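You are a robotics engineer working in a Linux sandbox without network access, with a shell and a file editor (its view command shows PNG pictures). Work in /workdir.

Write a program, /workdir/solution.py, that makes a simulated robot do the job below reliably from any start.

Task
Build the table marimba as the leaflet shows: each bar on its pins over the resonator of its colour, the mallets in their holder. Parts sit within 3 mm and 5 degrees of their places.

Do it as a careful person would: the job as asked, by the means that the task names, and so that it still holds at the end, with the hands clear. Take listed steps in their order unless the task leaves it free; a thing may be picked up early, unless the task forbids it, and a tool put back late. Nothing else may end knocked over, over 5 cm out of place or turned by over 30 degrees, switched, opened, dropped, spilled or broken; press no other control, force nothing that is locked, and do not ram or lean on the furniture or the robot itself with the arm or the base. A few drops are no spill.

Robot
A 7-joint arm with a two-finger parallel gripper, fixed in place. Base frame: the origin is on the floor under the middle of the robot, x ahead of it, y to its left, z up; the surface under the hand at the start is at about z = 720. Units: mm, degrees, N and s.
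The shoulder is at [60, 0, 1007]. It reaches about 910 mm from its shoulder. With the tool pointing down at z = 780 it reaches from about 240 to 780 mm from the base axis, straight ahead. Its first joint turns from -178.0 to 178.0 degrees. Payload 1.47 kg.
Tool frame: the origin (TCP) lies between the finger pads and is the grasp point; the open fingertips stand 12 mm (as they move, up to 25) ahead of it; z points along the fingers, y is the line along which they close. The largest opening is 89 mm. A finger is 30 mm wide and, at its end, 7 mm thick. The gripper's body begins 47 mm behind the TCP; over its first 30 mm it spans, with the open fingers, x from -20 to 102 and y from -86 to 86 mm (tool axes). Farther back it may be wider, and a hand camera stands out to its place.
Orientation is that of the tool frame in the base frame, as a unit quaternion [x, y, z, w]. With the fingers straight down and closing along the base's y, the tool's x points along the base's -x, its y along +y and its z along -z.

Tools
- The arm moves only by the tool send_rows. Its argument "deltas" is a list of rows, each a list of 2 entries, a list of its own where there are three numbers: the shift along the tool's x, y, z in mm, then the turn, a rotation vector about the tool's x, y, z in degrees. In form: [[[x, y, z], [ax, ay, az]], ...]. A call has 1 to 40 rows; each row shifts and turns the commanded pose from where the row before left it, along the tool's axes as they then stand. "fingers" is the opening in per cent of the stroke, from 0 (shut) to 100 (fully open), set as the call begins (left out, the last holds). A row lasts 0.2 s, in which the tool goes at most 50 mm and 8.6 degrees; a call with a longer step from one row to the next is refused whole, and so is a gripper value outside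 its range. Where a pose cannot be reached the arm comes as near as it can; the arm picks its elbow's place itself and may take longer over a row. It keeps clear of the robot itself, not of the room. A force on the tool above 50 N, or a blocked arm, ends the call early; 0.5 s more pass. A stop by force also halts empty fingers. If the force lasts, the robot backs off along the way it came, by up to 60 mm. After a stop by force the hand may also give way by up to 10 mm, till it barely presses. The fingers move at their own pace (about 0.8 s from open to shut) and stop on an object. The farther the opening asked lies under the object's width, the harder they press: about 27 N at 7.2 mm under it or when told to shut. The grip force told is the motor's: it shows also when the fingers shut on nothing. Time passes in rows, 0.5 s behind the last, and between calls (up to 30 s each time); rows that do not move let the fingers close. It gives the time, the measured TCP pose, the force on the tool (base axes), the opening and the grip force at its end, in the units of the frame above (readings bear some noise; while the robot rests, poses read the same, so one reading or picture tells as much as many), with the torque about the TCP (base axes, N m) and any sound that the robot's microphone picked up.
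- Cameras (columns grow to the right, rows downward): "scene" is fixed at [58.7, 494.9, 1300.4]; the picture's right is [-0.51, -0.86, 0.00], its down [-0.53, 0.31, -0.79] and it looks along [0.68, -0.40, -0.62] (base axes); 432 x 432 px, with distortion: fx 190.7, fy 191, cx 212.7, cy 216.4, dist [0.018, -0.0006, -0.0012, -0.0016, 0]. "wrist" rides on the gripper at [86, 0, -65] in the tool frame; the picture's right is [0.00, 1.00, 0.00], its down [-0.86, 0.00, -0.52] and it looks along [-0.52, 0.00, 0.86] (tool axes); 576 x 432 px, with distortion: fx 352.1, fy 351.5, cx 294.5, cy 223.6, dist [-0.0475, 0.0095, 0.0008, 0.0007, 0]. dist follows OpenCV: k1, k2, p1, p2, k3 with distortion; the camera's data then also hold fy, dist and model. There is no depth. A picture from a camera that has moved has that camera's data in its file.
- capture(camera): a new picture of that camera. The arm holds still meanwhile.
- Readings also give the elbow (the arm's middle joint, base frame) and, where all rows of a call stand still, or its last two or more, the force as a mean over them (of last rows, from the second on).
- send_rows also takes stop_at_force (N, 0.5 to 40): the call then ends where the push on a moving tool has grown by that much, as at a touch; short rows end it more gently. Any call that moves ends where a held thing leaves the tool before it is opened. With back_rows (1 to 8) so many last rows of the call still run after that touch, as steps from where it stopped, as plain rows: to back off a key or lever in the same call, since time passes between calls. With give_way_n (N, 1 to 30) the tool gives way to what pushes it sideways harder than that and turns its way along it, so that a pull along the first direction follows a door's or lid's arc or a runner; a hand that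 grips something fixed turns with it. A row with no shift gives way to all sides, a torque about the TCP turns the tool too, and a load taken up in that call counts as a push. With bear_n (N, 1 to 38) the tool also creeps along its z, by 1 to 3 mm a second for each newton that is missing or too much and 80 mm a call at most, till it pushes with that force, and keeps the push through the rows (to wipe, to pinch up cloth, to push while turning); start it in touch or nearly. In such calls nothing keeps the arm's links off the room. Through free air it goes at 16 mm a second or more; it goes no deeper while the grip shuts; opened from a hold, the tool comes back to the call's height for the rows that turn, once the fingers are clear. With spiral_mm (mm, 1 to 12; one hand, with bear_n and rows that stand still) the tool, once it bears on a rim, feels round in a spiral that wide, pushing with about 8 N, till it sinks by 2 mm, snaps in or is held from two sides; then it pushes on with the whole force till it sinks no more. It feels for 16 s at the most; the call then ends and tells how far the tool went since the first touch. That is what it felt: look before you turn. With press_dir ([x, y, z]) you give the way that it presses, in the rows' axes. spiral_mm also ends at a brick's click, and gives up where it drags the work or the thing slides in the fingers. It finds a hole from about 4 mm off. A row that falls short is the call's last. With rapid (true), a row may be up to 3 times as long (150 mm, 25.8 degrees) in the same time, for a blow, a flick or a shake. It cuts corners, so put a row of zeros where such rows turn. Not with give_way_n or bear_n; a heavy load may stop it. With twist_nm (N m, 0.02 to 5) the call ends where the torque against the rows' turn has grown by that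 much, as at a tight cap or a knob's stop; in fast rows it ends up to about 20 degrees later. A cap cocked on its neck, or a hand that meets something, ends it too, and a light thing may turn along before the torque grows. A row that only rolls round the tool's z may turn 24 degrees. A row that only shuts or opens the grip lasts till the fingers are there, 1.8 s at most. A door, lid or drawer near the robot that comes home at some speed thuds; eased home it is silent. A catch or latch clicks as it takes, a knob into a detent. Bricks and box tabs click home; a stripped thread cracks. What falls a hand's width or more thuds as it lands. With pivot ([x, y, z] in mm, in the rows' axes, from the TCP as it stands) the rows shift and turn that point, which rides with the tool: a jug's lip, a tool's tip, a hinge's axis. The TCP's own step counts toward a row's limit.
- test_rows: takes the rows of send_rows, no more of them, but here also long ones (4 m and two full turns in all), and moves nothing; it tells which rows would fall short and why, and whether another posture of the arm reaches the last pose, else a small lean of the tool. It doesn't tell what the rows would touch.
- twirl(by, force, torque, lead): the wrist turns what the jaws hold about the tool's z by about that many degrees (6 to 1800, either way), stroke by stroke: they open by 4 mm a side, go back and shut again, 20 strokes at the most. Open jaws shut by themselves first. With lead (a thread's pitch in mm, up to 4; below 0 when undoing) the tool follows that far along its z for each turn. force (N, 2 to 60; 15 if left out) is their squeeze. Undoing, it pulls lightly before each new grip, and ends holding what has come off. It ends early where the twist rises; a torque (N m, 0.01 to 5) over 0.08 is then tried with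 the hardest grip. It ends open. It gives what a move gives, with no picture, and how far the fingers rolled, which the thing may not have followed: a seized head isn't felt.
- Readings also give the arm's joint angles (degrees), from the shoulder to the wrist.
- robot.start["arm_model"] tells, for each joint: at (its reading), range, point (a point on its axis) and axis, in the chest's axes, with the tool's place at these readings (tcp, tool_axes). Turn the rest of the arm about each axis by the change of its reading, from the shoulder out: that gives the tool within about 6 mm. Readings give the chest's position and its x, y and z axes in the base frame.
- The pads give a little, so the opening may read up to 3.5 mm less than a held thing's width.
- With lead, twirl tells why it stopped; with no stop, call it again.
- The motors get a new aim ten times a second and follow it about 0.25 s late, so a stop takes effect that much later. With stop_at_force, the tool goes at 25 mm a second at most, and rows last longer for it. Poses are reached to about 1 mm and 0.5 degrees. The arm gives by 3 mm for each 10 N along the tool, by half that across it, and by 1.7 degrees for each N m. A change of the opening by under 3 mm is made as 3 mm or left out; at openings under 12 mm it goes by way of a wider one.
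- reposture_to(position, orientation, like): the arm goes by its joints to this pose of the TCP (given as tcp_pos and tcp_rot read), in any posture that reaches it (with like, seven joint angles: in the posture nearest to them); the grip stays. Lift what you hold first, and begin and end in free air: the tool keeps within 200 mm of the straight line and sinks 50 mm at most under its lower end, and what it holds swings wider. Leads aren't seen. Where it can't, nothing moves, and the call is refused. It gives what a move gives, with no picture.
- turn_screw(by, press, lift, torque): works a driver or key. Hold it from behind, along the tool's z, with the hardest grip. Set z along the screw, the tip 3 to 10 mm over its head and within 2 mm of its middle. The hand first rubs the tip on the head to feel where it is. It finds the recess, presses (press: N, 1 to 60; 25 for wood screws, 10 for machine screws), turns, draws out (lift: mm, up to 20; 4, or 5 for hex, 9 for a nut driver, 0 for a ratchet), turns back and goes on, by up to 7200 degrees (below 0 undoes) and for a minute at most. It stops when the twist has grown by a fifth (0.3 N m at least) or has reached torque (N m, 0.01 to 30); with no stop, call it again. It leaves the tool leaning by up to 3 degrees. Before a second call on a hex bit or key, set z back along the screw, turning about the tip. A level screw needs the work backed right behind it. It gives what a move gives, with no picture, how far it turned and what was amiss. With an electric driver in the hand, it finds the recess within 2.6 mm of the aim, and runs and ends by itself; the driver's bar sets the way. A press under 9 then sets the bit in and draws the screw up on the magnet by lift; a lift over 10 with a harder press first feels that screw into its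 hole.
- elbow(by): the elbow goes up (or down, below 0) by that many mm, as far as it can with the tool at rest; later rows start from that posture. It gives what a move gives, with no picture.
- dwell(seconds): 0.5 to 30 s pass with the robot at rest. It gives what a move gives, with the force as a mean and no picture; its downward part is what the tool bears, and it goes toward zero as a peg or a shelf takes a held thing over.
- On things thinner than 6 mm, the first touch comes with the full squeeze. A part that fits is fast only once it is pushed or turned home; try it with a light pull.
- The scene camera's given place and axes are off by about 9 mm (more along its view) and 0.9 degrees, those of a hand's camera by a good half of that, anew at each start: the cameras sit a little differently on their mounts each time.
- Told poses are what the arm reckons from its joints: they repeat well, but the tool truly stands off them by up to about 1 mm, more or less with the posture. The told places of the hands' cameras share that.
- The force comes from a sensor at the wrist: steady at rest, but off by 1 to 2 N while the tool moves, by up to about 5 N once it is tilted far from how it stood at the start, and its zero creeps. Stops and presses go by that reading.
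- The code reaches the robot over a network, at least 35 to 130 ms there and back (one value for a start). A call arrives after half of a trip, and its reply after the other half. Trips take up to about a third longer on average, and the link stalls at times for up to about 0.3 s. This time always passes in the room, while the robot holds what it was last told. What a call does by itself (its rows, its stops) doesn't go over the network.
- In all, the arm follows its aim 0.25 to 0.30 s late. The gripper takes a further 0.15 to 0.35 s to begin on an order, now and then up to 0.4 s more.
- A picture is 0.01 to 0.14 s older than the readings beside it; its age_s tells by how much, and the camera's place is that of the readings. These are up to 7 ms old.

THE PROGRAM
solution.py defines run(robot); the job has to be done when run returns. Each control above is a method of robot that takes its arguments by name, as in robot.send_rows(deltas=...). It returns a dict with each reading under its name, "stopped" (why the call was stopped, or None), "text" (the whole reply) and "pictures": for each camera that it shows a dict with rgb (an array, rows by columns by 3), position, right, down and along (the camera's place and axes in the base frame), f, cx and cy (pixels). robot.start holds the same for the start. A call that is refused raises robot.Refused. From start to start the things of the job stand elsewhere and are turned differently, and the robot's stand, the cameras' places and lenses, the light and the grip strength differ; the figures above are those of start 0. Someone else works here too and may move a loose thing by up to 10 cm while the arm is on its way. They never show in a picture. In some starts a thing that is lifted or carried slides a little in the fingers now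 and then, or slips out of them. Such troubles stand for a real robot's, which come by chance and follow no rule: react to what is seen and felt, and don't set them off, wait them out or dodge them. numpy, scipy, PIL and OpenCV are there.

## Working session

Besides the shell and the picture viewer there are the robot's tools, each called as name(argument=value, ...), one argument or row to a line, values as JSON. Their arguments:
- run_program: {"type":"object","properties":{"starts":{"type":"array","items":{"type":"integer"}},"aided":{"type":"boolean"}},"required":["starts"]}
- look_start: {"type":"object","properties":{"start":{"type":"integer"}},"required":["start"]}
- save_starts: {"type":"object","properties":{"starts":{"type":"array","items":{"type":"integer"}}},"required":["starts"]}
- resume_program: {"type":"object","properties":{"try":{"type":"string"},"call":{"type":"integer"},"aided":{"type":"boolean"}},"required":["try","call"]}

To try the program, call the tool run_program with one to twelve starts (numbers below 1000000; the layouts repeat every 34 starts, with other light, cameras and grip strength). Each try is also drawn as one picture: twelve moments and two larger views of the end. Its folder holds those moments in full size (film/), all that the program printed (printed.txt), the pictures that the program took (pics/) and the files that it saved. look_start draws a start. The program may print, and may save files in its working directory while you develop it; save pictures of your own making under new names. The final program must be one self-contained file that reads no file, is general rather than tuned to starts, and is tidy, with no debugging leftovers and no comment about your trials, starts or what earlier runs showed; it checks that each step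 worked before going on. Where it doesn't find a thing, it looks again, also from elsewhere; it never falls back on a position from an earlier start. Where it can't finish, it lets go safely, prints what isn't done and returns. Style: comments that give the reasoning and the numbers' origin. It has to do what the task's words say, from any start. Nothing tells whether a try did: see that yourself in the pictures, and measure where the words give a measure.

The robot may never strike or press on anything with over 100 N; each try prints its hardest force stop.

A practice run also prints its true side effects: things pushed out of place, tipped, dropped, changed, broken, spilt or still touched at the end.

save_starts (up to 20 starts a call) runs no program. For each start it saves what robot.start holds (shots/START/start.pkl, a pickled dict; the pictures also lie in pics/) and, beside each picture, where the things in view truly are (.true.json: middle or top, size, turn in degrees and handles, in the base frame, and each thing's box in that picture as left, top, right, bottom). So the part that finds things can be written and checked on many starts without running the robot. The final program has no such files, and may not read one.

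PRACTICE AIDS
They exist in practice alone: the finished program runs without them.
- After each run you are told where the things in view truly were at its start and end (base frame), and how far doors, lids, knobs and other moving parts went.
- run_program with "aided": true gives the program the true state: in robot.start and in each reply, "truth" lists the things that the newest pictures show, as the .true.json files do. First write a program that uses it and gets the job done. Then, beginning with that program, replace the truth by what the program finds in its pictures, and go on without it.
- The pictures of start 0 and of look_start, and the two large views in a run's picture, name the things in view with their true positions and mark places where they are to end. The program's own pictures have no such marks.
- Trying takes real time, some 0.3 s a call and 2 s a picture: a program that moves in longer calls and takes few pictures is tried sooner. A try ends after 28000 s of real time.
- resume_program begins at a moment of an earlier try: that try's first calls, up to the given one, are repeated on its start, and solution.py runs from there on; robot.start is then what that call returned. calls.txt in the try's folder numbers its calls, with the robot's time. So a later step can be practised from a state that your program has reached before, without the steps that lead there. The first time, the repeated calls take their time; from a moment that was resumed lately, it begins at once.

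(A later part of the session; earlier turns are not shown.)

```bash
cd /workdir && cat src/d_finding.py src/e_arm.py
```

```text
# ----------------------------------------------------------------------------------------------- finding


class Part:
    """One of the kit's loose parts: its shape, where it was last seen (or None) and whether it is built in."""

    def __init__(self, kind, shape, colour=None):
        self.kind, self.shape, self.colour = kind, shape, colour
        self.name = f"{colour} {kind}" if colour in COLOURS else kind
        self.at, self.done = None, False
        self.grips = self.seen = self.origin = None
        self.moves = 0

    def ways_to_lie(self):
        """Rotations that the part may rest in, near enough for a search to take over."""
        if self.kind == "bar":
            return [rot(yaw * Z) @ rot(pitch * Y) @ rot(roll * X)
                    for yaw, pitch, roll in lattice(range(0, 180, 9), (-9, 0, 9), (-22, 0, 22, 90))]
        rolls = range(0, 90, 15) if self.kind == "resonator" else [0]
        standing = [rot(tip * X) @ rot(roll * Z) for tip in (0, 180) for roll in rolls]
        return standing + [rot(yaw * Z) @ rot(tilt * Y) for yaw, tilt in lattice(range(0, 360, 10), (8, 72, 88, 104))]


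def patch_rays(picture, paint):
    """The rays to the patches of a paint, each patch's width and area per mm of its distance, and its purity.

    Paint is purer than wood of the same hue, and black purer than shade: cutting at several levels of purity
    parts a patch from such neighbours in any light.
    """
    soft = cv2.GaussianBlur(picture.rgb, (0, 0), 0.8) / 255
    purity = 0.9 - 3 * soft.max(2) if paint == "black" else np.ptp(soft, axis=2)
    rows = [np.zeros((0, 6))]
    for level in (0, 0.3, 0.42, 0.54, 0.66):
        mask = (picture.paints[PAINTS.index(paint)] > 0.5) & (purity > level)
        _, labels, stats, _ = cv2.connectedComponentsWithStats(mask.astype(np.uint8))
        mean = np.bincount(labels.ravel(), purity.ravel()) / np.maximum(stats[:, 4], 1)
        rows.append(np.c_[stats, mean][1:][stats[1:, 4] > 25])
    rows = np.vstack(rows)
    rows = rows[rows[:, 4] > 0.25 * rows[:, 2:4].max(1) ** 2]       # not a streak
    rays = picture.rays(rows[:, :2] + (rows[:, 2:4] - 1) / 2) if len(rows) else np.zeros((0, 3))
    return rays, rows[:, 2:4].max(1) / picture.focal[0], rows[:, 4] / picture.focal[0] ** 2, rows[:, 5]


def colour_seeds(paint, pictures, boxes, around, reach):
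    """Where rays to patches of a paint meet, within reach of a place, each with one of its rays; likeliest first."""
    patches = [patch_rays(picture, paint) for picture in pictures]
    heights = TABLE_Z + np.arange(6, 230, 3.0)
    seeds = []
    for picture, found in zip(pictures, patches):
        for ray, width, area, purity in zip(*found):
            depth = (heights - picture.eye[2]) / min(ray[2], -0.1)
            points = picture.eye + depth[:, None] * ray
            # A band, a collar, a head or half a bar shows as a patch 12 to 80 mm across.
            points = points[(area * depth ** 2 > 70) & (width * depth > 12) & (width * depth < 80) & (depth > 60) &
                            (np.linalg.norm(points[:, :2] - around[:2], axis=1) < reach)]
            if not len(points):
                continue
            votes = np.zeros((2, len(points)))
            for other, (rays, *_) in zip(pictures, patches):
                miss = np.linalg.norm(np.cross((points - other.eye)[:, None], rays), axis=2).min(1, initial=99)
                vote = np.exp(-(miss / 9) ** 2)
                votes += vote, np.maximum(other.sees(points, boxes), vote)
            merit = votes[0] / (votes[1] + 1)
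            seeds.append((merit.max() + purity * (paint in COLOURS), points[merit.argmax()], ray))
    chosen = []
    for _, point, ray in sorted(seeds, key=lambda seed: -seed[0]):
        if all(np.linalg.norm(point - other) > 14 for other, _ in chosen):
            chosen.append((point, ray))
    return chosen[:8 if paint in COLOURS else 24]


def colour_guesses(part, paint, seed, ray):
    """The part with its painted spot at the seed, or farther along the ray so that it rests on table or tray."""
    guesses = spread_over([seed - 3 * Z], part.ways_to_lie())
    if part.kind == "resonator":
        guesses = guesses @ pose(COLLAR / 2 * Z)
    if paint == "rosewood":             # the patch is the wood on one side of the band
        guesses = np.concatenate([guesses @ pose(end * (part.shape.length / 4 + 6) * X) for end in (1, -1)])
    above = part.shape.boxes.lowest(guesses) - TABLE_Z - TRAY_TOP / 2
    resting = guesses.copy()
    resting[:, :3, 3] += above[:, None] * ray / -min(ray[2], -0.1)
    return np.concatenate([guesses[above > -12], resting])


def line_guesses(part, pictures, around, reach):
    """Poses of a rail or the panel along each long straight edge in the pictures."""
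    # Each way to lie: the roll about the part's length, its middle's height and its upper edges' height.
    ways = [(0, 7, 14), (90, 7, 14), (-90, 7, 14)] if part.kind == "rail" else [(0, 24, 48), (90, 3, 6)]
    guesses = []
    for picture in pictures:
        outline = cv2.Canny(cv2.GaussianBlur(picture.rgb, (0, 0), 0.8).astype(np.uint8), 50, 110)
        lines = cv2.HoughLinesP(outline, 1, np.pi / 360, 50, minLineLength=70, maxLineGap=8)
        for ends, (roll, middle, top), floor in itertools.product([] if lines is None else lines, ways, (0, TRAY_TOP)):
            rays = picture.rays(ends)
            one, other = picture.eye + rays * (TABLE_Z + floor + top - picture.eye[2]) / np.minimum(rays[:, 2:], -0.1)
            slack = (part.shape.length - np.linalg.norm(other - one)) / 2
            if not -10 < slack < 130:
                continue
            along = unit(other - one)
            axes = np.c_[along, np.cross(Z, along), Z]
            side = abs(part.shape.corners[0] @ rot(roll * X)[1]) if roll else abs(part.shape.corners[0, 1])
            offsets = lattice(np.arange(-max(slack, 0) - 4, max(slack, 0) + 5, 8), (-side, side), [middle - top])
            guesses.append(spread_over((one + other) / 2 + offsets @ axes.T, [axes @ rot(roll * X)]))
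    guesses = np.concatenate(guesses) if guesses else np.zeros((0, 4, 4))
    return guesses[np.linalg.norm(guesses[:, :2, 3] - around[:2], axis=1) < reach]


def nearest_views(pictures, place, boxes, most=3):
    """The nearest few pictures that have a clear sight of a place."""
    probe = place + lattice((-15, 15), (-15, 15), [15])
    able = [picture for picture in pictures if picture.sees(probe, boxes).sum() > 1]
    return sorted(able, key=lambda picture: np.linalg.norm(picture.eye - place))[:most]


def settle(part, guess, pictures, boxes, play=LOOSE, reaches=WIDE):
    """Fits a loose part and settles what pictures leave open. Gives the pose and its Match."""
    at = fit(part.shape, guess, pictures, boxes, reaches, play)
    if part.kind == "bar" and at[2, 2] < 0:
        at = at @ turn(180 * X)         # both faces look alike
    if part.kind == "mallet":           # its roll is free: x is made level
        level = unit(np.cross(Y if at[2, 2] > 0.9 else Z, at[:3, 2]))
        at = pose(at[:3, 3], np.c_[level, np.cross(at[:3, 2], level), at[:3, 2]])
    match = Match(part.shape, at, pictures, boxes)
    # What seems nearly level most likely is level, and rests on what is under it. From above, the lean of a
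    # tube or a stick on its point is hardest to tell, but it can hardly have one.
    axis = abs(at[2, :3]).argmax()
    up = at[:3, axis] * np.sign(at[2, axis])
    if part.kind == "resonator" and axis < 2:       # lying, it is propped up by its collar, which stands out by 3 mm
        up = unit(up + 3 / (part.shape.length - COLLAR - TAPER) * at[:3, 2])
    if angle(up, Z) < (18 if axis == 2 and part.kind in ("resonator", "mallet") else 3):
        level = nudge(at, 0 * Z, angle(up, Z) * unit(np.cross(up, Z)))
        floors = boxes.tops_near(apply(at, part.shape.corners.mean(0)), part.shape.length / 2)
        step = min(floors - part.shape.boxes.lowest(level), key=abs, default=9)
        rests = abs(step) < (4.4 if part.kind == "mallet" else 2.5)
        level = fit(part.shape, nudge(level, rests * step * Z), pictures, boxes, WIDE[3:],
                    (*play[:2], 0.03 if rests else play[2], 0.02, 0.02, 10))
        other = Match(part.shape, level, pictures, boxes)
        sunk = rests and step > 1 and part.kind != "mallet"         # no fit, however good, puts it into the floor
        if other.edges > match.edges - 0.1 or sunk:
            return level, other
    return at, match


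def find(part, pictures, boxes, around, reach):
    """The poses within reach of a place that the pictures bear out for a part, each with its Match."""
    def tried(groups):
        rough = []
        for guesses, views, spread in groups:
            if views and len(guesses):
                search = Search(part.shape, views, boxes, np.median(guesses[:, 2, 3]))
                rough += zip(*search.best(guesses, spread, 14 if len(groups) == 1 else 3))
        rough = [(guess, nearest_views(pictures, guess[:3, 3], boxes, 4))
                 for guess, _ in sorted(rough, key=lambda pair: -pair[1])[:14]]
        fits = [settle(part, guess, views, boxes) for guess, views in rough if views]
        return [(at, match) for at, match in fits if match.good and part.shape.boxes.lowest(at) > TABLE_Z - 6]

    if part.kind in ("rail", "panel"):
        views = nearest_views(pictures, around, boxes, 5) or pictures
        return tried([(line_guesses(part, views, around, reach), views, (5, 5, 2, 1, 1, 1))])
    # Glare can wash a colour out; a resonator's black mouth and a bar's dark wood still show then.
    for paint in [part.colour] + {"resonator": ["black"], "bar": ["rosewood"], "mallet": []}[part.kind]:
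        found = tried([(colour_guesses(part, paint, seed, ray), nearest_views(pictures, seed, boxes), (4, 4, 4, 6, 6, 6))
                       for seed, ray in colour_seeds(paint, pictures, boxes, around, reach)])
        if found:
            break
    return found


def packed(part, frame, pictures, boxes):
    """The same as find, for the places that the tray has for rails, panel and mallets."""
    places = {"rail": [(-168, -5, 7), (-210, -5, 7)], "panel": [(-124, -5, 24)], "mallet": [(15, -430, 147), (-55, -430, 147)]}
    found = []
    for place in places.get(part.kind, []):
        guess = frame @ pose(place + TRAY_TOP * Z, rot(90 * Z))
        views = nearest_views(pictures, guess[:3, 3], boxes, 4)
        if views:
            found.append(settle(part, guess, views, boxes, (4, 4, 1, 1, 1, 5) if part.kind == "mallet" else LOOSE))
    return [(at, match) for at, match in found if match.score > 1.1]


def leanings(upright):
    """The poses of a mallet in a hole: 1.8 mm of play over 25 mm let it lean by 4 degrees."""
    leans = [rot(lean) for lean in lattice(np.arange(-4, 4.1, 0.8), np.arange(-4, 4.1, 0.8), [0])]
    return upright @ spread_over([-130 * Z], leans) @ pose(130 * Z)


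def find_leaflet(frame, pictures):
    """The leaflet stands behind the frame and leans away from it. Gives its pose and its Match."""
    boxes = FRAME.boxes.at(frame)
    guesses = frame @ spread_over(lattice(np.arange(90, 330, 8), np.arange(-300, 301, 10), [0]),
                                  [rot(yaw * Z) @ rot(LEAFLET_LEAN * Y) for yaw in range(-24, 25, 3)])
    guess = Search(LEAFLET, pictures, boxes, TABLE_Z).best(guesses, (4, 4, 1, 0, 0, 1), 4)[0][0]
    at = fit(LEAFLET, guess, pictures, boxes, play=(10, 10, 3, 0.3, 2, 5))
    return at, Match(LEAFLET, at, pictures, boxes, within=2)


def kit():
    return ([Part("resonator", resonator_shape(colour), colour) for colour in COLOURS] +
            [Part("panel", panel_shape())] + [Part("rail", rail_shape()) for _ in range(2)] +
            [Part("bar", bar_shape(colour), colour) for colour in COLOURS] +
            [Part("mallet", mallet_shape(), "black") for _ in range(2)])


# --------------------------------------------------------------------------------------------------- arm

STILL = [[0, 0, 0], [0, 0, 0]]


class Trouble(Exception):
    """A step did not work out. The job looks again and tries anew."""


def between(start, end, share):
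    shift, vector = difference(start, end)
    return nudge(start, share * shift, share * vector)


def raised(matrix, height):
    return nudge(matrix, height * Z)


def rows_along(way):
    steps = [inverse(one) @ other for one, other in zip(way, way[1:])]
    return [[step[:3, 3].tolist(), rot_vector(step[:3, :3]).tolist()] for step in steps]


class Arm:
    """The arm's kinematics, the pose last commanded (aim) and the latest readings."""

    def __init__(self, robot):
        self.robot, self.reading = robot, robot.start
        model, chest = robot.start["arm_model"], np.array(robot.start["chest position"])
        self.zero, self.points, self.axes = np.array(model["at"]), model["point"] + chest, unit(np.array(model["axis"]))
        self.tip = pose(model["tcp"] + chest, Rotation.from_matrix(np.transpose(model["tool_axes"])).as_matrix())
        # The model is good to 6 mm; near full stretch that is some 8 degrees of the elbow.
        self.limits = np.array(model["range"]) + np.outer((4, 4, 4, 9, 4, 4, 4), (1, -1))
        self.limits[5, 0] = 18      # with the sixth joint near 0 the wrist is straight, and may flip over
        self.mount, self.miss, self.comparisons = MOUNT, np.zeros(3), []
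        self.aim = self.tool

    @property
    def tool(self):
        return pose(self.reading["tcp_pos"] + self.miss, Rotation.from_quat(self.reading["tcp_rot"]).as_matrix())

    @property
    def joints(self):
        return np.array(self.reading["joint angles"], float)

    @property
    def opening(self):
        return self.reading["grip_width"]

    @property
    def wrench(self):
        return np.array([self.reading["force"], self.reading["torque"]], float)

    def compare(self, told):
        """Learns from the camera's told poses where its mount is, and by how much the tool misses what it is told.

        The one offset turns with the tool and the other does not, which tells them apart. They are up to 8 mm and
        0.7 mm, and each move ends some 0.45 mm off by chance.
        """
        offset = (told @ inverse(MOUNT))[:3, 3] - (self.aim[:3, 3] - self.miss)
        self.comparisons.append(np.c_[self.aim[:3, :3], X, Y, offset])
        rows = np.vstack(self.comparisons + [np.c_[np.diag(0.45 / np.array((8, 8, 8, 0.7, 0.7))), np.zeros(5)]])
        offsets = np.linalg.lstsq(rows[:, :5], rows[:, 5], rcond=None)[0]
        self.aim = nudge(self.aim, np.r_[offsets[3:], 0] - self.miss)
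        self.mount, self.miss = pose(offsets[:3]) @ MOUNT, np.r_[offsets[3:], 0]

    def chain(self, joints):
        """The tool's pose, and a point on each joint's axis and its direction, at these joint angles."""
        carried, points, axes = np.eye(4), [], []
        for point, axis, by in zip(self.points, self.axes, joints - self.zero):
            points.append(apply(carried, point))
            axes.append(carried[:3, :3] @ axis)
            turned = rot(by * axis)
            carried = carried @ pose(point - turned @ point, turned)
        return carried @ self.tip, np.array(points), np.array(axes)

    def solve(self, target, joints):
        """Joint angles near the given ones that reach a pose, or None. The third joint, the spare one, stays."""
        joints = np.array(joints, float)
        for _ in range(30):
            tool, points, axes = self.chain(joints)
            shift, vector = difference(tool, target)
            error = np.r_[shift, 300 * np.radians(vector)]      # a turn counts as at a lever of 300 mm
            if np.linalg.norm(error) < 1:
                return joints
            jacobian = np.c_[np.cross(axes, tool[:3, 3] - points), 300 * axes].T * (1, 1, 0, 1, 1, 1, 1)
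            step = np.degrees(jacobian.T @ np.linalg.solve(jacobian @ jacobian.T + 100 * np.eye(6), error))
            joints += step * min(1, 25 / abs(step).max())
        return None

    def allows(self, joints):
        return joints is not None and (joints > self.limits[:, 0]).all() and (joints < self.limits[:, 1]).all()

    def posture(self, path):
        """The joint angles at each pose of a path that the arm can follow with its elbow up, or None."""
        target = path[0]
        wrist = apply(target, -247 * Z) - self.points[0]        # the wrist's joints lie 247 mm behind the TCP
        if np.linalg.norm(wrist) > 720:
            return None
        for swing in (0, 35, -35):
            joints = np.array([np.degrees(np.arctan2(wrist[1], wrist[0])) - swing / 3, 10, swing, 90, 0, 70, 0])
            roll = self.chain(joints)[0][:3, :3].T @ target[:3, :3]
            joints[6] = np.degrees(np.arctan2(roll[1, 0] - roll[0, 1], roll[0, 0] + roll[1, 1]))
            joints = self.solve(target, joints)
            if joints is None:
                return None
            joints[6] = (joints[6] + 180) % 360 - 180
            along = [joints]
            while self.allows(along[-1]) and len(along) < len(path):
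                along.append(self.solve(path[len(along)], along[-1]))
            if self.allows(along[-1]):
                return np.array(along)
        return None

    def forearm(self, joints):
        """A box round the forearm, which is some 110 mm thick."""
        _, points, axes = self.chain(joints)
        return Boxes.of([(-55, 55, -60, 60, -330, 50)]).at(
            pose(points[5], np.c_[np.cross(axes[5], axes[4]), axes[5], axes[4]]))

    def send(self, rows, **options):
        try:
            self.reading = self.robot.send_rows(deltas=rows, **options)
        except self.robot.Refused as refusal:
            raise Trouble(f"a move was refused: {refusal}") from refusal
        return self.reading["stopped"]

    def slide(self, *targets, step=30.0, feel=None):
        """Goes in straight lines through poses, step mm a row. Says whether it got through.

        With feel it ends where the force has grown by that many N.
        """
        way = [self.aim]
        for target in targets:
            far, turned = apart(way[-1], target)
            count, start = max(1, int(np.ceil(max(far / step, turned / 6) - 0.01))), way[-1]
            way += [between(start, target, share) for share in np.arange(1, count + 1) / count]
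        rows = rows_along(way)
        for first in range(0, len(rows), 40):
            if self.send(rows[first:first + 40], **({"stop_at_force": feel} if feel else {})):
                self.aim = self.tool
                if feel:        # a touch leaves the aim on the line, as far along as the tool got
                    line = way[-1][:3, 3] - way[0][:3, 3]
                    self.aim = between(way[0], way[-1], (self.tool[:3, 3] - way[0][:3, 3]) @ line / (line @ line))
                return False
        self.aim = targets[-1]
        return True

    def press(self, seconds, **manner):
        """Bears straight down with 8 N, then eases off: the arm gives by 2.4 mm under that force."""
        stopped = self.send([STILL] * round(seconds / 0.2), bear_n=8, press_dir=(-Z @ self.aim[:3, :3]).tolist(), **manner)
        if not stopped:
            self.send(rows_along([self.aim, raised(self.aim, 2)]))
        self.aim = self.tool

    def draw_up(self, height):
        """Rises slowly and gives way sideways, so that a part leaves a close hole without jamming in it."""
        count = int(np.clip(height / 3, 1, 40))
        self.send(rows_along([raised(self.aim, up) for up in np.linspace(0, height, count + 1)]), give_way_n=2)
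        self.aim = self.tool

    def swing(self, target, joints):
        """Goes to a pose by the joints."""
        try:
            self.reading = self.robot.reposture_to(position=(target[:3, 3] - self.miss).tolist(), like=joints.tolist(),
                                                   orientation=Rotation.from_matrix(target[:3, :3]).as_quat().tolist())
        except self.robot.Refused:
            return False
        self.aim = self.tool if self.reading["stopped"] else target
        return not self.reading["stopped"]

    def close_gently(self):
        """Shuts the fingers and lets the hand centre itself on a part that cannot come to meet it."""
        self.send([STILL] * 9, fingers=0, give_way_n=1.5)
        self.aim = self.tool

    def fingers(self, opening):
        """Sets the opening in mm; the stroke is 89 mm, and the fingers end 0.4 mm short of what is asked."""
        self.send([STILL], fingers=float(np.clip((opening + 0.4) / 0.89, 0, 100)) if opening else 0)
```

```bash
cd /workdir && cat src/f_grips.py
```

```text
# ------------------------------------------------------------------------------------------------- grips

STEEPEST = 66       # the tool's greatest tilt, in degrees: flatter, the hand meets the table
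LOOK_BACK = 75      # how far back from a grip the camera looks at the part: it is then in the picture's middle
LIFT = 45           # takes a part out of the tray's deepest socket, 30 mm
HOVER = 12          # how high a part is held over what takes it, for a look
LET_GO = 6          # the fingers open by this much to let go: 3 mm a side fits between collars, 13 mm apart


def grips_on(shape, block, across, anchors, depths):
    """Grips on two opposite faces of a block of a shape (a row for Boxes.of), which close along axis across.

    The fingertips pass each of the anchors by each of the depths, from all sides round that axis.
    Gives the width, the tool's poses in the part's frame and a cost that falls with the pads' hold.
    """
    block, closing = np.reshape(block, (3, 2)), np.eye(3)[across]
    width = np.ptp(block[across])
    square_on = np.c_[np.cross(closing, -Z), closing, -Z] if across < 2 else np.c_[Y, Z, X]
    turns = [square_on @ rot(tilt * Y) @ rot(flip * Z) for tilt in range(0, 360, 10) for flip in (0, 180)]
    offsets = lattice((-7, 0, 7), [0], np.array(depths) - fingertip(width))
    holds = (spread_over(anchors, turns)[:, None] @ spread_over(offsets, [np.eye(3)])).reshape(-1, 4, 4)
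    face = lattice(*([0] if axis == across else np.arange(low + 1, high, 2) for axis, (low, high) in enumerate(block)))
    local = np.einsum("nki,nij->nkj", face - holds[:, None, :3, 3], holds[:, :3, :3]) - fingertip(width) * Z
    touched = (abs(local[..., 0]) < 15) & (local[..., 2] < 0) & (local[..., 2] > -30)
    area = 4.0 * touched.sum(1) + 1e-6
    lever = np.linalg.norm(4 * touched @ face / area[:, None] - shape.corners.mean(0), axis=1)
    cost = 250 / area + (lever / 60) ** 2 + 0.1 * np.tile(abs(offsets[:, 0]) > 0, len(holds) // len(offsets))
    able = area > 50
    able[able] = hand_boxes(width + 1).gaps(shape.boxes, holds[able], 1) > 0
    return width, holds[able], cost[able]


def grips(part):
    """The families of grips on a part."""
    shape = part.shape
    if part.kind == "resonator":
        tube = (-13, 13, -13, 13, TAPER - shape.length, -COLLAR)
        return ([grips_on(shape, (-16, 16, -16, 16, -COLLAR, 0), across, [-6 * Z], (0, 3, 6, 10)) for across in (0, 1)] +
                [grips_on(shape, tube, across, [-32 * Z, -48 * Z], (0, 6)) for across in (0, 1)])
    if part.kind == "bar":
        half = shape.length / 2
        return [grips_on(shape, (-half, half, -14, 14, -6, 6), 1, np.outer((0, -18, 18, -36, 36), X),
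                         (-3.8, -1, 1, 3))]
    if part.kind == "rail":
        return [grips_on(shape, (-184, 184, -7, 7, -7, 7), 1, np.outer((0, -40, 40), X), (-3.4, -1.5, 1, 3.5))]
    if part.kind == "panel":
        board = (-169, 169, -3, 3, -24, 24)
        return [grips_on(shape, board, 1, np.outer((0, -40, 40), X), (-6, 0)),
                grips_on(shape, board, 2, [0 * X], (1,))]
    width, holds, cost = grips_on(shape, (-12, 12, -12, 12, -12, 12), 0, [0 * Z], (8, 14))
    rolls = range(0, 180, 30)           # a mallet's head is round
    return [(width, np.concatenate([turn(roll * Z) @ holds for roll in rolls]), np.tile(cost, len(rolls)))]


def seats(part, frame, side):
    """The poses in which a part is in its place, all alike to the eye. Of twins, side 1 is the farther one."""
    y = PITCH * (3 - COLOURS.index(part.colour)) if part.colour in COLOURS else 0
    place, yaw, symmetry = {
        "resonator": ((0, y, RACK_TOP + COLLAR), 0, 90),
        "panel": ((SLOT_X, 0, SLOT_FLOOR + 24), 90, 180),
        "rail": ((side * RAIL_X, 0, WALL_TOP + 7), 90 - side * np.degrees(np.arctan(RAIL_SLOPE)), 180),
        "bar": ((0, y, WALL_TOP + 14 + 6), 0, 180),
        "mallet": ((side * HOLDER_X, HOLDER_Y, HOLDER_TOP - HOLDER_DEPTH + 147), 0, 30)}[part.kind]
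    turns = [rot((yaw + more) * Z) @ rot(flip * X) for more in range(0, 360, symmetry)
             for flip in ((0, 180) if part.kind == "panel" else (0,))]
    return frame @ spread_over([place], turns)


def way_in(part):
    """How far a part goes down from where it first meets what takes it, to its seat."""
    return {"resonator": part.shape.length - COLLAR, "panel": WALL_TOP - SLOT_FLOOR, "rail": DOWEL_TOP - WALL_TOP,
            "bar": PIN, "mallet": HOLDER_DEPTH}[part.kind]


def tilts(poses):
    return np.degrees(np.arccos(np.clip(-poses[..., 2, 2], -1, 1)))


class Planner:
    """Chooses how to grip a part so that the hand is free where it takes it and where it puts it."""

    def __init__(self, arm, fixed, loose, unknown):
        self.arm, self.fixed, self.loose, self.unknown = arm, fixed, loose, unknown

    def crowding(self, paths, opening):
        """A cost for how near the hand comes to things along each path (n, k, 4, 4); infinite if too near.

        The fingers go by feel, so at a price they may come close to fixed things. Loose things, which a
        touch topples, and the hand's bulk, which is less well known, get more room.
        """
        fingers = finger_boxes(opening)
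        hand = Boxes.join([fingers.pick(fingers.middle[:, 2] > -15), fingers.pick(fingers.middle[:, 2] <= -15).grown(2),
                           PALM.grown(3)])
        gaps = np.full((2, len(paths)), 20.0)
        for k in range(paths.shape[1]):
            for gap, boxes in zip(gaps, (self.fixed, self.loose)):
                able = (gaps[0] > 0.3) & (gaps[1] > 2.5)
                gap[able] = np.minimum(gap[able], hand.gaps(boxes, paths[able, k], 20))
        able = (gaps[0] > 0.3) & (gaps[1] > 2.5)
        cost = np.full(len(paths), np.inf)
        cost[able] = (1.5 * np.exp((1.3 - gaps[0, able]) / 2) + 4 * (gaps[0, able] < 1.3) +
                      3 * np.exp((2.5 - gaps[1, able]) / 4) + 0.5 * (hand.gaps(self.unknown, paths[able, 0], 1) < 0))
        return cost

    def strain(self, path):
        """A cost for the arm's posture along a path; infinite if it cannot follow it or the forearm hits."""
        joints = self.arm.posture(path)
        if joints is None or self.arm.forearm(joints[0]).gaps(Boxes.join([self.fixed, self.loose]), np.eye(4))[0] < 10:
            return np.inf
        spare = np.minimum(joints - self.arm.limits[:, 0], self.arm.limits[:, 1] - joints).min()
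        return np.exp(-spare / 8) + 0.3 * (joints[0, 6] / 170) ** 2 + abs(joints[0, 2]) / 70

    def takings(self, at, width, holds):
        """For each grip on a part at a pose: its path (grip, way down, way up), its cost and the best opening."""
        tools = at @ holds
        paths = np.stack([tools @ pose(-back * Z) for back in (0, LOOK_BACK / 3, 2 * LOOK_BACK / 3, LOOK_BACK)] +
                         [pose(up * Z) @ tools for up in (LIFT / 2, LIFT)], 1)
        cost, openings = np.where(tilts(tools) < STEEPEST, (tilts(tools) / 40) ** 2, np.inf), np.full(len(holds), 14.0)
        able = np.isfinite(cost)
        cost[able] += self.crowding(paths[able][:, [0, 4, 5]], width) / 2
        able = np.isfinite(cost)
        # Seven millimetres a side forgive any error of sight; where room is short, half of that will do.
        wide, narrow = (self.crowding(paths[able, :4], width + more) / 2 for more in (14, 7))
        cost[able] += np.minimum(wide, narrow + 0.5)
        openings[able] = np.where(wide < narrow + 0.5, 14, 7)
        return paths, cost, width + openings

    def puttings(self, goals, drops, rise, width, holds):
        """For each grip and each goal: the cost, and the least of the drops that leaves the fingers room."""
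        tools = goals[None] @ holds[:, None]
        cost, drop = np.full(tools.shape[:2], np.inf), np.zeros(tools.shape[:2])
        able = tilts(tools) < STEEPEST
        for height in drops:
            paths = np.stack([pose(up * Z) @ tools[able] for up in (height, height + 25, rise)], 1)
            trial = np.full_like(cost, np.inf)
            trial[able] = self.crowding(paths, width + LET_GO) + (tilts(tools[able]) / 40) ** 2 + (height > 0) + height / 8
            drop[trial < cost] = height
            cost = np.minimum(cost, trial)
        return cost, drop

    def choose(self, at, families, places):
        """The cheapest Plan to bring a part from a pose (None: it is in the hand) to one of its Places, or None."""
        options, (goals, drops, rise, watch, _) = [], places
        for width, holds, cost in families:
            able = (tilts(goals[None] @ holds[:, None]) < STEEPEST).any(1)
            holds, cost = holds[able], cost[able]
            paths, openings = [None] * len(holds), np.zeros(len(holds))
            if at is not None:
                paths, taking, openings = self.takings(at, width, holds)
                cost = cost + taking
            able = np.argsort(cost)[:min(400, np.isfinite(cost).sum())]
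            putting, drop = self.puttings(goals, drops, rise, width, holds[able])
            for row, goal in zip(*np.nonzero(np.isfinite(putting))):
                k = able[row]
                options.append(Plan(cost[k] + putting[row, goal], width, openings[k], holds[k], paths[k], goals[goal],
                                    drop[row, goal]))
        best, strains = None, {}
        for plan in sorted(options, key=lambda option: option.cost)[:1500]:
            if best and plan.cost > best.cost - 0.1:
                break
            tool = plan.goal @ plan.hold
            cost = plan.cost + 3 * self.fixed.hide(apply(raised(tool, rise), MOUNT[:3, 3]), watch).any()
            for path in ([] if at is None else [plan.path[[0, 3, 5]]]) + [np.array([tool, raised(tool, rise)])]:
                key = np.r_[path[0, :3, 3] / 12, path[0, :3, :3].ravel() * 20].round().tobytes()    # near poses share it
                if key not in strains and cost < np.inf:
                    strains[key] = self.strain(path)
                cost += strains.get(key, np.inf)
            if cost < (best.cost if best else np.inf):
                best = plan._replace(cost=cost)
        return best


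Plan = collections.namedtuple("Plan", "cost width opening hold path goal drop")
# Where a part may go, the heights it may drop from, the height of the way in, points that the camera should
# see from there, and whether that is its seat.
Places = collections.namedtuple("Places", "goals drops rise watch final")
```

```bash
cd /workdir && sed -n 1,330p src/g_job.py
```

```text
# --------------------------------------------------------------------------------------------------- job

# Views of the kit about the frame's origin: the camera's place, the point it looks at and its yaw. Together they
# show the tray and the table round it twice over, and the frame from four sides.
SURVEY = [((-80, 330, 450), (-60, 350, 20), 0), ((-10, 430, 400), (-30, 360, 20), 70), ((-30, 230, 370), (0, 60, 110), 90),
          ((-130, 0, 390), (20, 0, 110), 135), ((-110, 0, 410), (-150, 0, 20), 0), ((-30, -230, 370), (0, -60, 110), -90),
          ((-10, -410, 420), (-30, -340, 20), -70), ((-80, -320, 450), (-60, -340, 20), 0)]
# The same for checking the work: from both ends and from the front.
INSPECTION = [((-60, 200, 400), (0, 50, 130), 60), ((-130, 0, 390), (10, 0, 120), 135), ((-60, -250, 420), (0, -90, 130), -60)]


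def viewpoint(eye, target, yaw):
    """The tool's pose that has the camera look from eye at target, the picture's top towards yaw."""
    along = unit(np.subtract(target, eye))
    right = unit(np.cross(along, rot(yaw * Z) @ X))
    return pose(eye, np.c_[right, np.cross(along, right), along]) @ inverse(MOUNT)


class Job:
    def __init__(self, robot):
        self.robot, self.arm, self.parts = robot, Arm(robot), kit()
        self.frame = self.tray = self.leaflet = None
        self.mount_error = np.eye(4)
        self.held = self.plan = None        # the part in the fingers, and the Plan that says how it is held
        self.overview = []

    # ---- what is where

    def surroundings(self):
        """The boxes of table, tray and leaflet. Till they are found, all up to 200 mm over the table counts."""
        if self.tray is None:
            return Boxes.of([(150, 1200, -700, 700, 0, TABLE_Z + 200)])
        return Boxes.join([TRAY.at(self.tray)] + ([] if self.leaflet is None else [LEAFLET.boxes.at(self.leaflet)]))

    def boxes_of(self, done, without=None):
        return Boxes.join(part.shape.boxes.at(part.at) for part in self.parts
                          if part.at is not None and part.done == done and part is not without)

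    def fixed(self, without=None):
        """The boxes of what stays put: the surroundings, the frame and the parts that are built in."""
        frame = NOTHING if self.frame is None else FRAME.boxes.at(self.frame)
        return Boxes.join([self.surroundings(), frame, self.boxes_of(True, without)])

    def things(self, without=None):
        return Boxes.join([self.fixed(without), self.boxes_of(False, without)])

    def planner(self, part):
        return Planner(self.arm, self.fixed(part), self.boxes_of(False, part), BESIDE_TRAY.at(self.tray))

    def look(self):
        data = self.robot.capture(camera="wrist")["pictures"]["wrist"]
        self.arm.compare(told_pose(data))
        return Picture(data, self.arm.opening, self.arm.mount, self.mount_error)

    def look_from(self, views):
        """Pictures from those of the views (eye, target, yaw) that the arm can take, at another yaw if need be."""
        pictures = []
        for eye, target, yaw in views:
            for twist in (0, 30, -30, 60, -60):
                try:
                    self.travel(viewpoint(eye, target, yaw + twist))
                except Trouble:
                    continue
                pictures.append(self.look())
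                break
        return pictures

    def look_all_over(self, shift=(0, 0, 0), twist=0):
        return self.look_from((apply(self.tray, np.add(eye, shift)), apply(self.tray, target), yaw + twist)
                              for eye, target, yaw in SURVEY)

    def find_the_frame(self):
        """Finds the frame from high up, then pins it down together with the camera's seat on the hand."""
        for attempt, (x, y) in enumerate(((520, 0), (520, 200), (520, -200), (400, 0), (620, 0))):
            for picture in self.look_from([((min(x, 540), y, 1270), (x, y, TABLE_Z), 0)]):
                yaws = np.arange(-30, 31, 2.5) if attempt else (-2.5, 0, 2.5)
                at, match = find_frame(picture, pose((x + 30, y, TABLE_Z)), 160, yaws)
                if match.edges > 0.8 and match.count > 150:
                    self.frame = self.tray = pose((*at[:2, 3], TABLE_Z), rot(rot_vector(at[:3, :3])[2] * Z))
                    self.leaflet = find_leaflet(self.frame, [picture])[0]
                    self.overview = [picture] + self.look_all_over()
                    fitted = calibrate(self.frame, self.overview)
                    if fitted:
                        self.frame, self.mount_error = fitted
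                        self.tray = self.frame
                        at, match = find_leaflet(self.frame, self.overview)
                        self.leaflet = at if match.good else None
                        return
        raise Trouble("the frame is not to be seen")

    def track_frame(self, pictures):
        """Measures the frame anew, as it has some 3 mm of play in the tray; what is built in goes with it.

        Seen together with a part it shares that picture's errors, and these drop out. But one picture may show few
        edges across the frame, so it takes several to tell of a larger shift.
        """
        boxes = Boxes.join([self.surroundings(), self.boxes_of(True), self.boxes_of(False)] +
                           ([self.held.shape.boxes.at(self.arm.tool @ inverse(self.plan.hold))] if self.held else []))
        searches = [(WIDE[2:], 0.3, 0.05)] + (len(pictures) > 1) * [((12, 9) + WIDE, 5, 0)]
        fits = []
        for reaches, play, bonus in searches:
            at = fit(FRAME, self.frame, pictures, boxes, reaches, (play, play, 0.5, 0.03, 0.03, play / 6))
            fits.append((Match(FRAME, at, pictures, boxes).edges + bonus, at))
        edges, at = max(fits, key=lambda pair: pair[0])
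        if edges > 0.55:
            shift, vector = difference(self.frame, at)
            before, self.frame = self.frame, nudge(self.frame, shift * (1, 1, 0), vector * Z)
            for part in self.parts:
                if part.done:
                    part.at = self.frame @ inverse(before) @ part.at

    def assign(self, sightings):
        """Gives each part the best of its sightings (part, pose, Match) that no other part has taken."""
        for part, at, _ in sorted(sightings, key=lambda sighting: -sighting[2].score):
            others = Boxes.join(other.shape.boxes.at(other.at) for other in self.parts if other.at is not None)
            if part.at is None and part.shape.boxes.gaps(others, at)[0] > -4:
                part.at = at

    def missing(self):
        return [part for part in self.parts if part.at is None and part is not self.held]

    def locate(self, pictures, around=None, reach=750):
        """Looks in pictures for the parts whose place isn't known."""
        if around is None:
            around = apply(self.tray, (-100, 0, 0))
            self.assign([(part, *seen) for part in self.missing()
                         for seen in packed(part, self.tray, pictures, self.things())])
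        # A part that another one hides matches only once that one is known, so there are several rounds.
        wanted = None
        while wanted != self.missing():
            wanted, things = self.missing(), self.things()
            found = {name: find(part, pictures, things, around, reach)
                     for name, part in {part.name: part for part in wanted}.items()}
            self.assign([(part, *seen) for part in wanted for seen in found[part.name]])

    def look_for(self, part, around):
        """Looks for a part from two sides of where it was last, then all over from ever new places."""
        if part.at is None and around is not None:
            target = np.r_[around[:2], TABLE_Z + 30]
            inward = -unit(target * (1, 1, 0))
            eye = target + inward * max(60, np.linalg.norm(target[:2]) - 580) + 370 * Z
            heading = np.degrees(np.arctan2(target[1], target[0]))
            pictures = self.look_from((eye + side * 70 * np.cross(Z, inward), target, heading - side * 75)
                                      for side in (1, -1))
            self.recheck(pictures, target, 250)
        for shift, twist in (((0, 0, 0), 0), ((-70, 0, 20), 25), ((50, 0, 0), -25)):
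            if part.at is None:
                self.overview = self.look_all_over(shift, twist)
                self.recheck(self.overview, None, 750)
        if part.at is None:
            raise Trouble(f"the {part.name} is not to be seen")

    def recheck(self, pictures, around, reach, closely=None):
        """Checks the loose parts that pictures should show; those that have been moved are looked for in them.

        The part to be checked closely is measured anew even if it seems to be where it was.
        """
        for part in self.parts:
            if part.at is None or part.done or (around is not None and np.linalg.norm(part.at[:3, 3] - around) > reach):
                continue
            boxes = self.things(part)
            views = nearest_views(pictures, part.at[:3, 3], boxes)
            match = Match(part.shape, part.at, views, boxes) if views else None
            if match and match.count > 25 and (part is closely or not match.confirms):
                # One picture tells height poorly, so unless it clearly says otherwise the height stays as known.
                kept = settle(part, part.at, views, boxes, (5, 5, 0.3, 0.7, 0.7, 6))
                loose = settle(part, part.at, views, boxes, reaches=(12, 9) + WIDE)
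                at, match = loose if loose[1].edges > kept[1].edges + 0.07 else kept
                if match.confirms:
                    part.at = at
                elif match.score < 0.7:
                    part.at = None
        if pictures and self.missing():
            self.locate(pictures, around, reach)

    # ---- getting about

    def load(self):
        """The boxes of the hand and of what it holds, in the tool's frame."""
        hand = hand_boxes(self.arm.opening)
        return Boxes.join([hand, self.held.shape.boxes.at(inverse(self.plan.hold))]) if self.held else hand

    def free(self, path, things, room):
        """Whether the load keeps that much room along a path, or no less than it has at the path's ends."""
        gaps = self.load().gaps(things, path)
        return gaps.min() > min(room, gaps[0] - 1, gaps[-1] - 1)

    def way_up(self, path, things, height):
        """A pose over the path's last with the load above a height, and the joints there. Nearer in, if need be."""
        last = path[-1]
        lift = max(0.0, height - self.load().lowest(last))
        for inward in (0, 50, 100, 160):
            top = nudge(last, lift * Z - inward * unit(last[:3, 3] * (1, 1, 0)))
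            line = [between(last, top, share) for share in np.linspace(0, 1, 7)]
            joints = self.arm.posture(path + line[3::3])
            if joints is not None and self.free(line, things, 6):
                return top, joints[-1]
        return None, None

    def travel(self, target, then=None):
        """Goes to a pose, over the top of all things, in a posture from which the pose then is in reach too."""
        arm, things = self.arm, self.things()
        far, turned = apart(arm.aim, target)
        ahead = [target] + ([] if then is None else [then])
        if (far < 130 and turned < 20 and all(arm.allows(arm.solve(at, arm.joints)) for at in ahead) and
                self.free([between(arm.aim, target, share) for share in np.linspace(0, 1, 8)], things, 6)):
            return self.arrive(arm.slide(target))
        # The tallest things are the mallets: 170 mm in the tray and 220 mm in their holder.
        tallest = TABLE_Z + (220 if any(part.done and part.kind == "mallet" for part in self.parts) else 170)
        for more, by_home in itertools.product((35, 90, 170), (False, True)):
            end, joints = self.way_up(ahead[::-1], things, tallest + more)
            if end is None:
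                continue
            start = self.way_up([arm.aim], things, tallest + more)[0]
            start = raised(arm.aim, max(0.0, tallest + more - self.load().lowest(arm.aim))) if start is None else start
            stops = [arm.solve(start, arm.joints), joints]
            stops[0] = arm.joints if stops[0] is None else stops[0]
            if by_home:         # a posture with the hand high and pointing down, halfway round
                stops.insert(1, (stops[0] + joints) / 2 * (1, 0, 0, 0, 0, 0, 1) + (0, -10, 0, 90, 0, 80, 0))
            arcs = [[arm.chain(one + share * (other - one))[0] for share in np.linspace(0, 1, 20)]
                    for one, other in zip(stops, stops[1:])]
            if all(self.free(arc, things, 22) for arc in arcs):
                if apart(arm.aim, start)[0] > 3:
                    self.arrive(arm.slide(start, step=40))
                tops = [arc[-1] for arc in arcs[:-1]] + [end]
                if all(arm.swing(top, stop) for top, stop in zip(tops, stops[1:])):
                    return self.arrive(apart(end, target)[0] < 0.1 or arm.slide(target, step=40))
                self.arrive(went=True)
        raise Trouble("there is no free way")

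    def check_hold(self):
        if self.held and self.arm.opening < self.plan.width - 5:
            part, self.held = self.held, None
            part.seen = self.arm.tool[:3, 3]
            raise Trouble(f"the {part.name} slipped out of the fingers")

    def arrive(self, went):
        """Checks a move: the part is still held, nothing was in the way, and the tool is where it should be."""
        self.check_hold()
        far, turned = apart(self.arm.tool, self.arm.aim)
        if far > 2 or turned > 1:       # more than the arm's usual error: it has been told something else
            self.arm.aim = self.arm.tool
        if not went or far > 6 or turned > 3:
            raise Trouble("a move was cut short")

    # ---- taking and putting

    def places(self, part):
        """The Places of a part's seat. Of twins, the first takes the farther seat unless it is at the nearer one."""
        def nearness(other):
            return apply(inverse(self.frame), other.at[:3, 3])[0] if other.at is not None else 0

        taken = [other for other in self.parts if other.name == part.name and other.done and other is not part]
        side = -np.sign(nearness(taken[0])) if taken else 1
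        if not taken and part.at is not None and apart(part.at, seats(part, self.frame, -1)[0])[0] < 15:
            side = -1
        # A tube that is in its hole slides home by itself, so fingers held aslant may let go of it early.
        drops = (0, 5, 10, 15) if part.kind == "resonator" else (0,)
        goals, rise = seats(part, self.frame, side), way_in(part) + HOVER
        point = apply(raised(goals[0], rise), lattice((-6, 6), (-6, 6), [-147])) if part.kind == "mallet" else []
        return Places(goals, drops, rise, point, True)

    def seat_near(self, part, at):
        return min(self.places(part).goals, key=lambda goal: sum(apart(goal, at)))

    def resting_places(self, part):
        """The same for laying a resonator down on bare ground, turned so that a grip at 45 degrees can take it
        and stand it up. The best spot comes first."""
        planner, things, places = self.planner(part), self.things(part), self.places(part)
        spots = lattice(range(-200, 41, 30), (-500, -300, 300, 360, 480, 520), [0])
        spots[:, 2] = np.where(abs(spots[:, 1]) < 440, TRAY_TOP, 0)
        found = []
        for spot in sorted(apply(self.tray, spots), key=lambda spot: np.linalg.norm(spot - part.at[:3, 3])):
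            heading = np.degrees(np.arctan2(spot[1], spot[0]))
            for yaw in heading + np.sign(spot[1]) * np.array((-60, 60, -100, 100, 0)):
                at = pose(spot + 16.5 * Z, rot(yaw * Z) @ rot(-90 * Y))
                if part.shape.boxes.gaps(things.pick(things.middle[:, 2] > TABLE_Z + 5), at)[0] < 10 or not self.bare(part, at):
                    continue
                plan = planner.choose(at, part.grips[:2], places)
                if plan:
                    found.append((plan.cost, at))
                    break
            if len(found) > 3:
                break
        goals = [at @ turn(roll * Z) for _, at in sorted(found, key=lambda pair: pair[0]) for roll in range(0, 360, 90)]
        return Places(np.array(goals).reshape(-1, 4, 4), (0, 4, 8), 40, [], False)

    def bare(self, part, at):
        """Whether the ground under a pose is of one level and looks plain: no edge of anything, nothing unknown."""
        ground = apply(at, lattice([-16.5], range(-24, 25, 6), range(-int(part.shape.length) - 10, 20, 6)))
        on_tray = (abs(apply(inverse(self.tray), ground) - TRAY.middle[1]) < TRAY.half[1] + 1)[:, :2].all(1)
        views = [view for view in self.overview if view.sees(ground + Z, self.things()).all()]
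        if on_tray.any() != on_tray.all() or not views:
            return False
        colours = cv2.remap(views[0].rgb, views[0].project(ground)[0][None], None, cv2.INTER_LINEAR)[0]
        tints = colours / (colours.sum(1, keepdims=True) + 1)       # shadows change the brightness alone
        return np.percentile(abs(tints - np.median(tints, 0)).max(1), 92) < 0.025

    def prepare(self, part):
        """A Plan for a part and its Places: its seat, or just a better place to take it from."""
        part.grips = part.grips or grips(part)
        places = self.places(part)
        plan = self.planner(part).choose(part.at, part.grips[:2], places)
        if part.kind == "resonator" and (plan is None or plan.cost > 10) and part.moves < 2:
            aside = self.resting_places(part)
            other = self.planner(part).choose(part.at, part.grips, aside) if len(aside.goals) else None
            if other and (plan is None or other.cost < plan.cost - 3):
                return other, aside
        if plan is None:
            part.at = None      # it is measured anew before the next go
            raise Trouble(f"the hand finds no room to take the {part.name}")
        return plan, places

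    def approach(self, part):
        """Plans a grip and brings the hand before it, till a picture from there shows the part where it was planned."""
        for _ in range(5):
            self.look_for(part, part.seen)
            part.seen, planned = part.at[:3, 3], part.at
            plan, places = self.prepare(part)
            if abs(self.arm.opening - plan.opening) > 3 and self.load().lowest(self.arm.aim) > TABLE_Z + 150:
                self.arm.fingers(plan.opening)
            self.travel(plan.path[3], plan.path[0])
            if abs(self.arm.opening - plan.opening) > 3:
                self.arm.fingers(plan.opening)
            picture = self.look()
            self.recheck([picture], part.seen, 220, part)
            if part.at is None or not Match(part.shape, part.at, [picture], self.things(part)).confirms:
                part.at = None
                continue
            far, turned = apart(planned, part.at)
```

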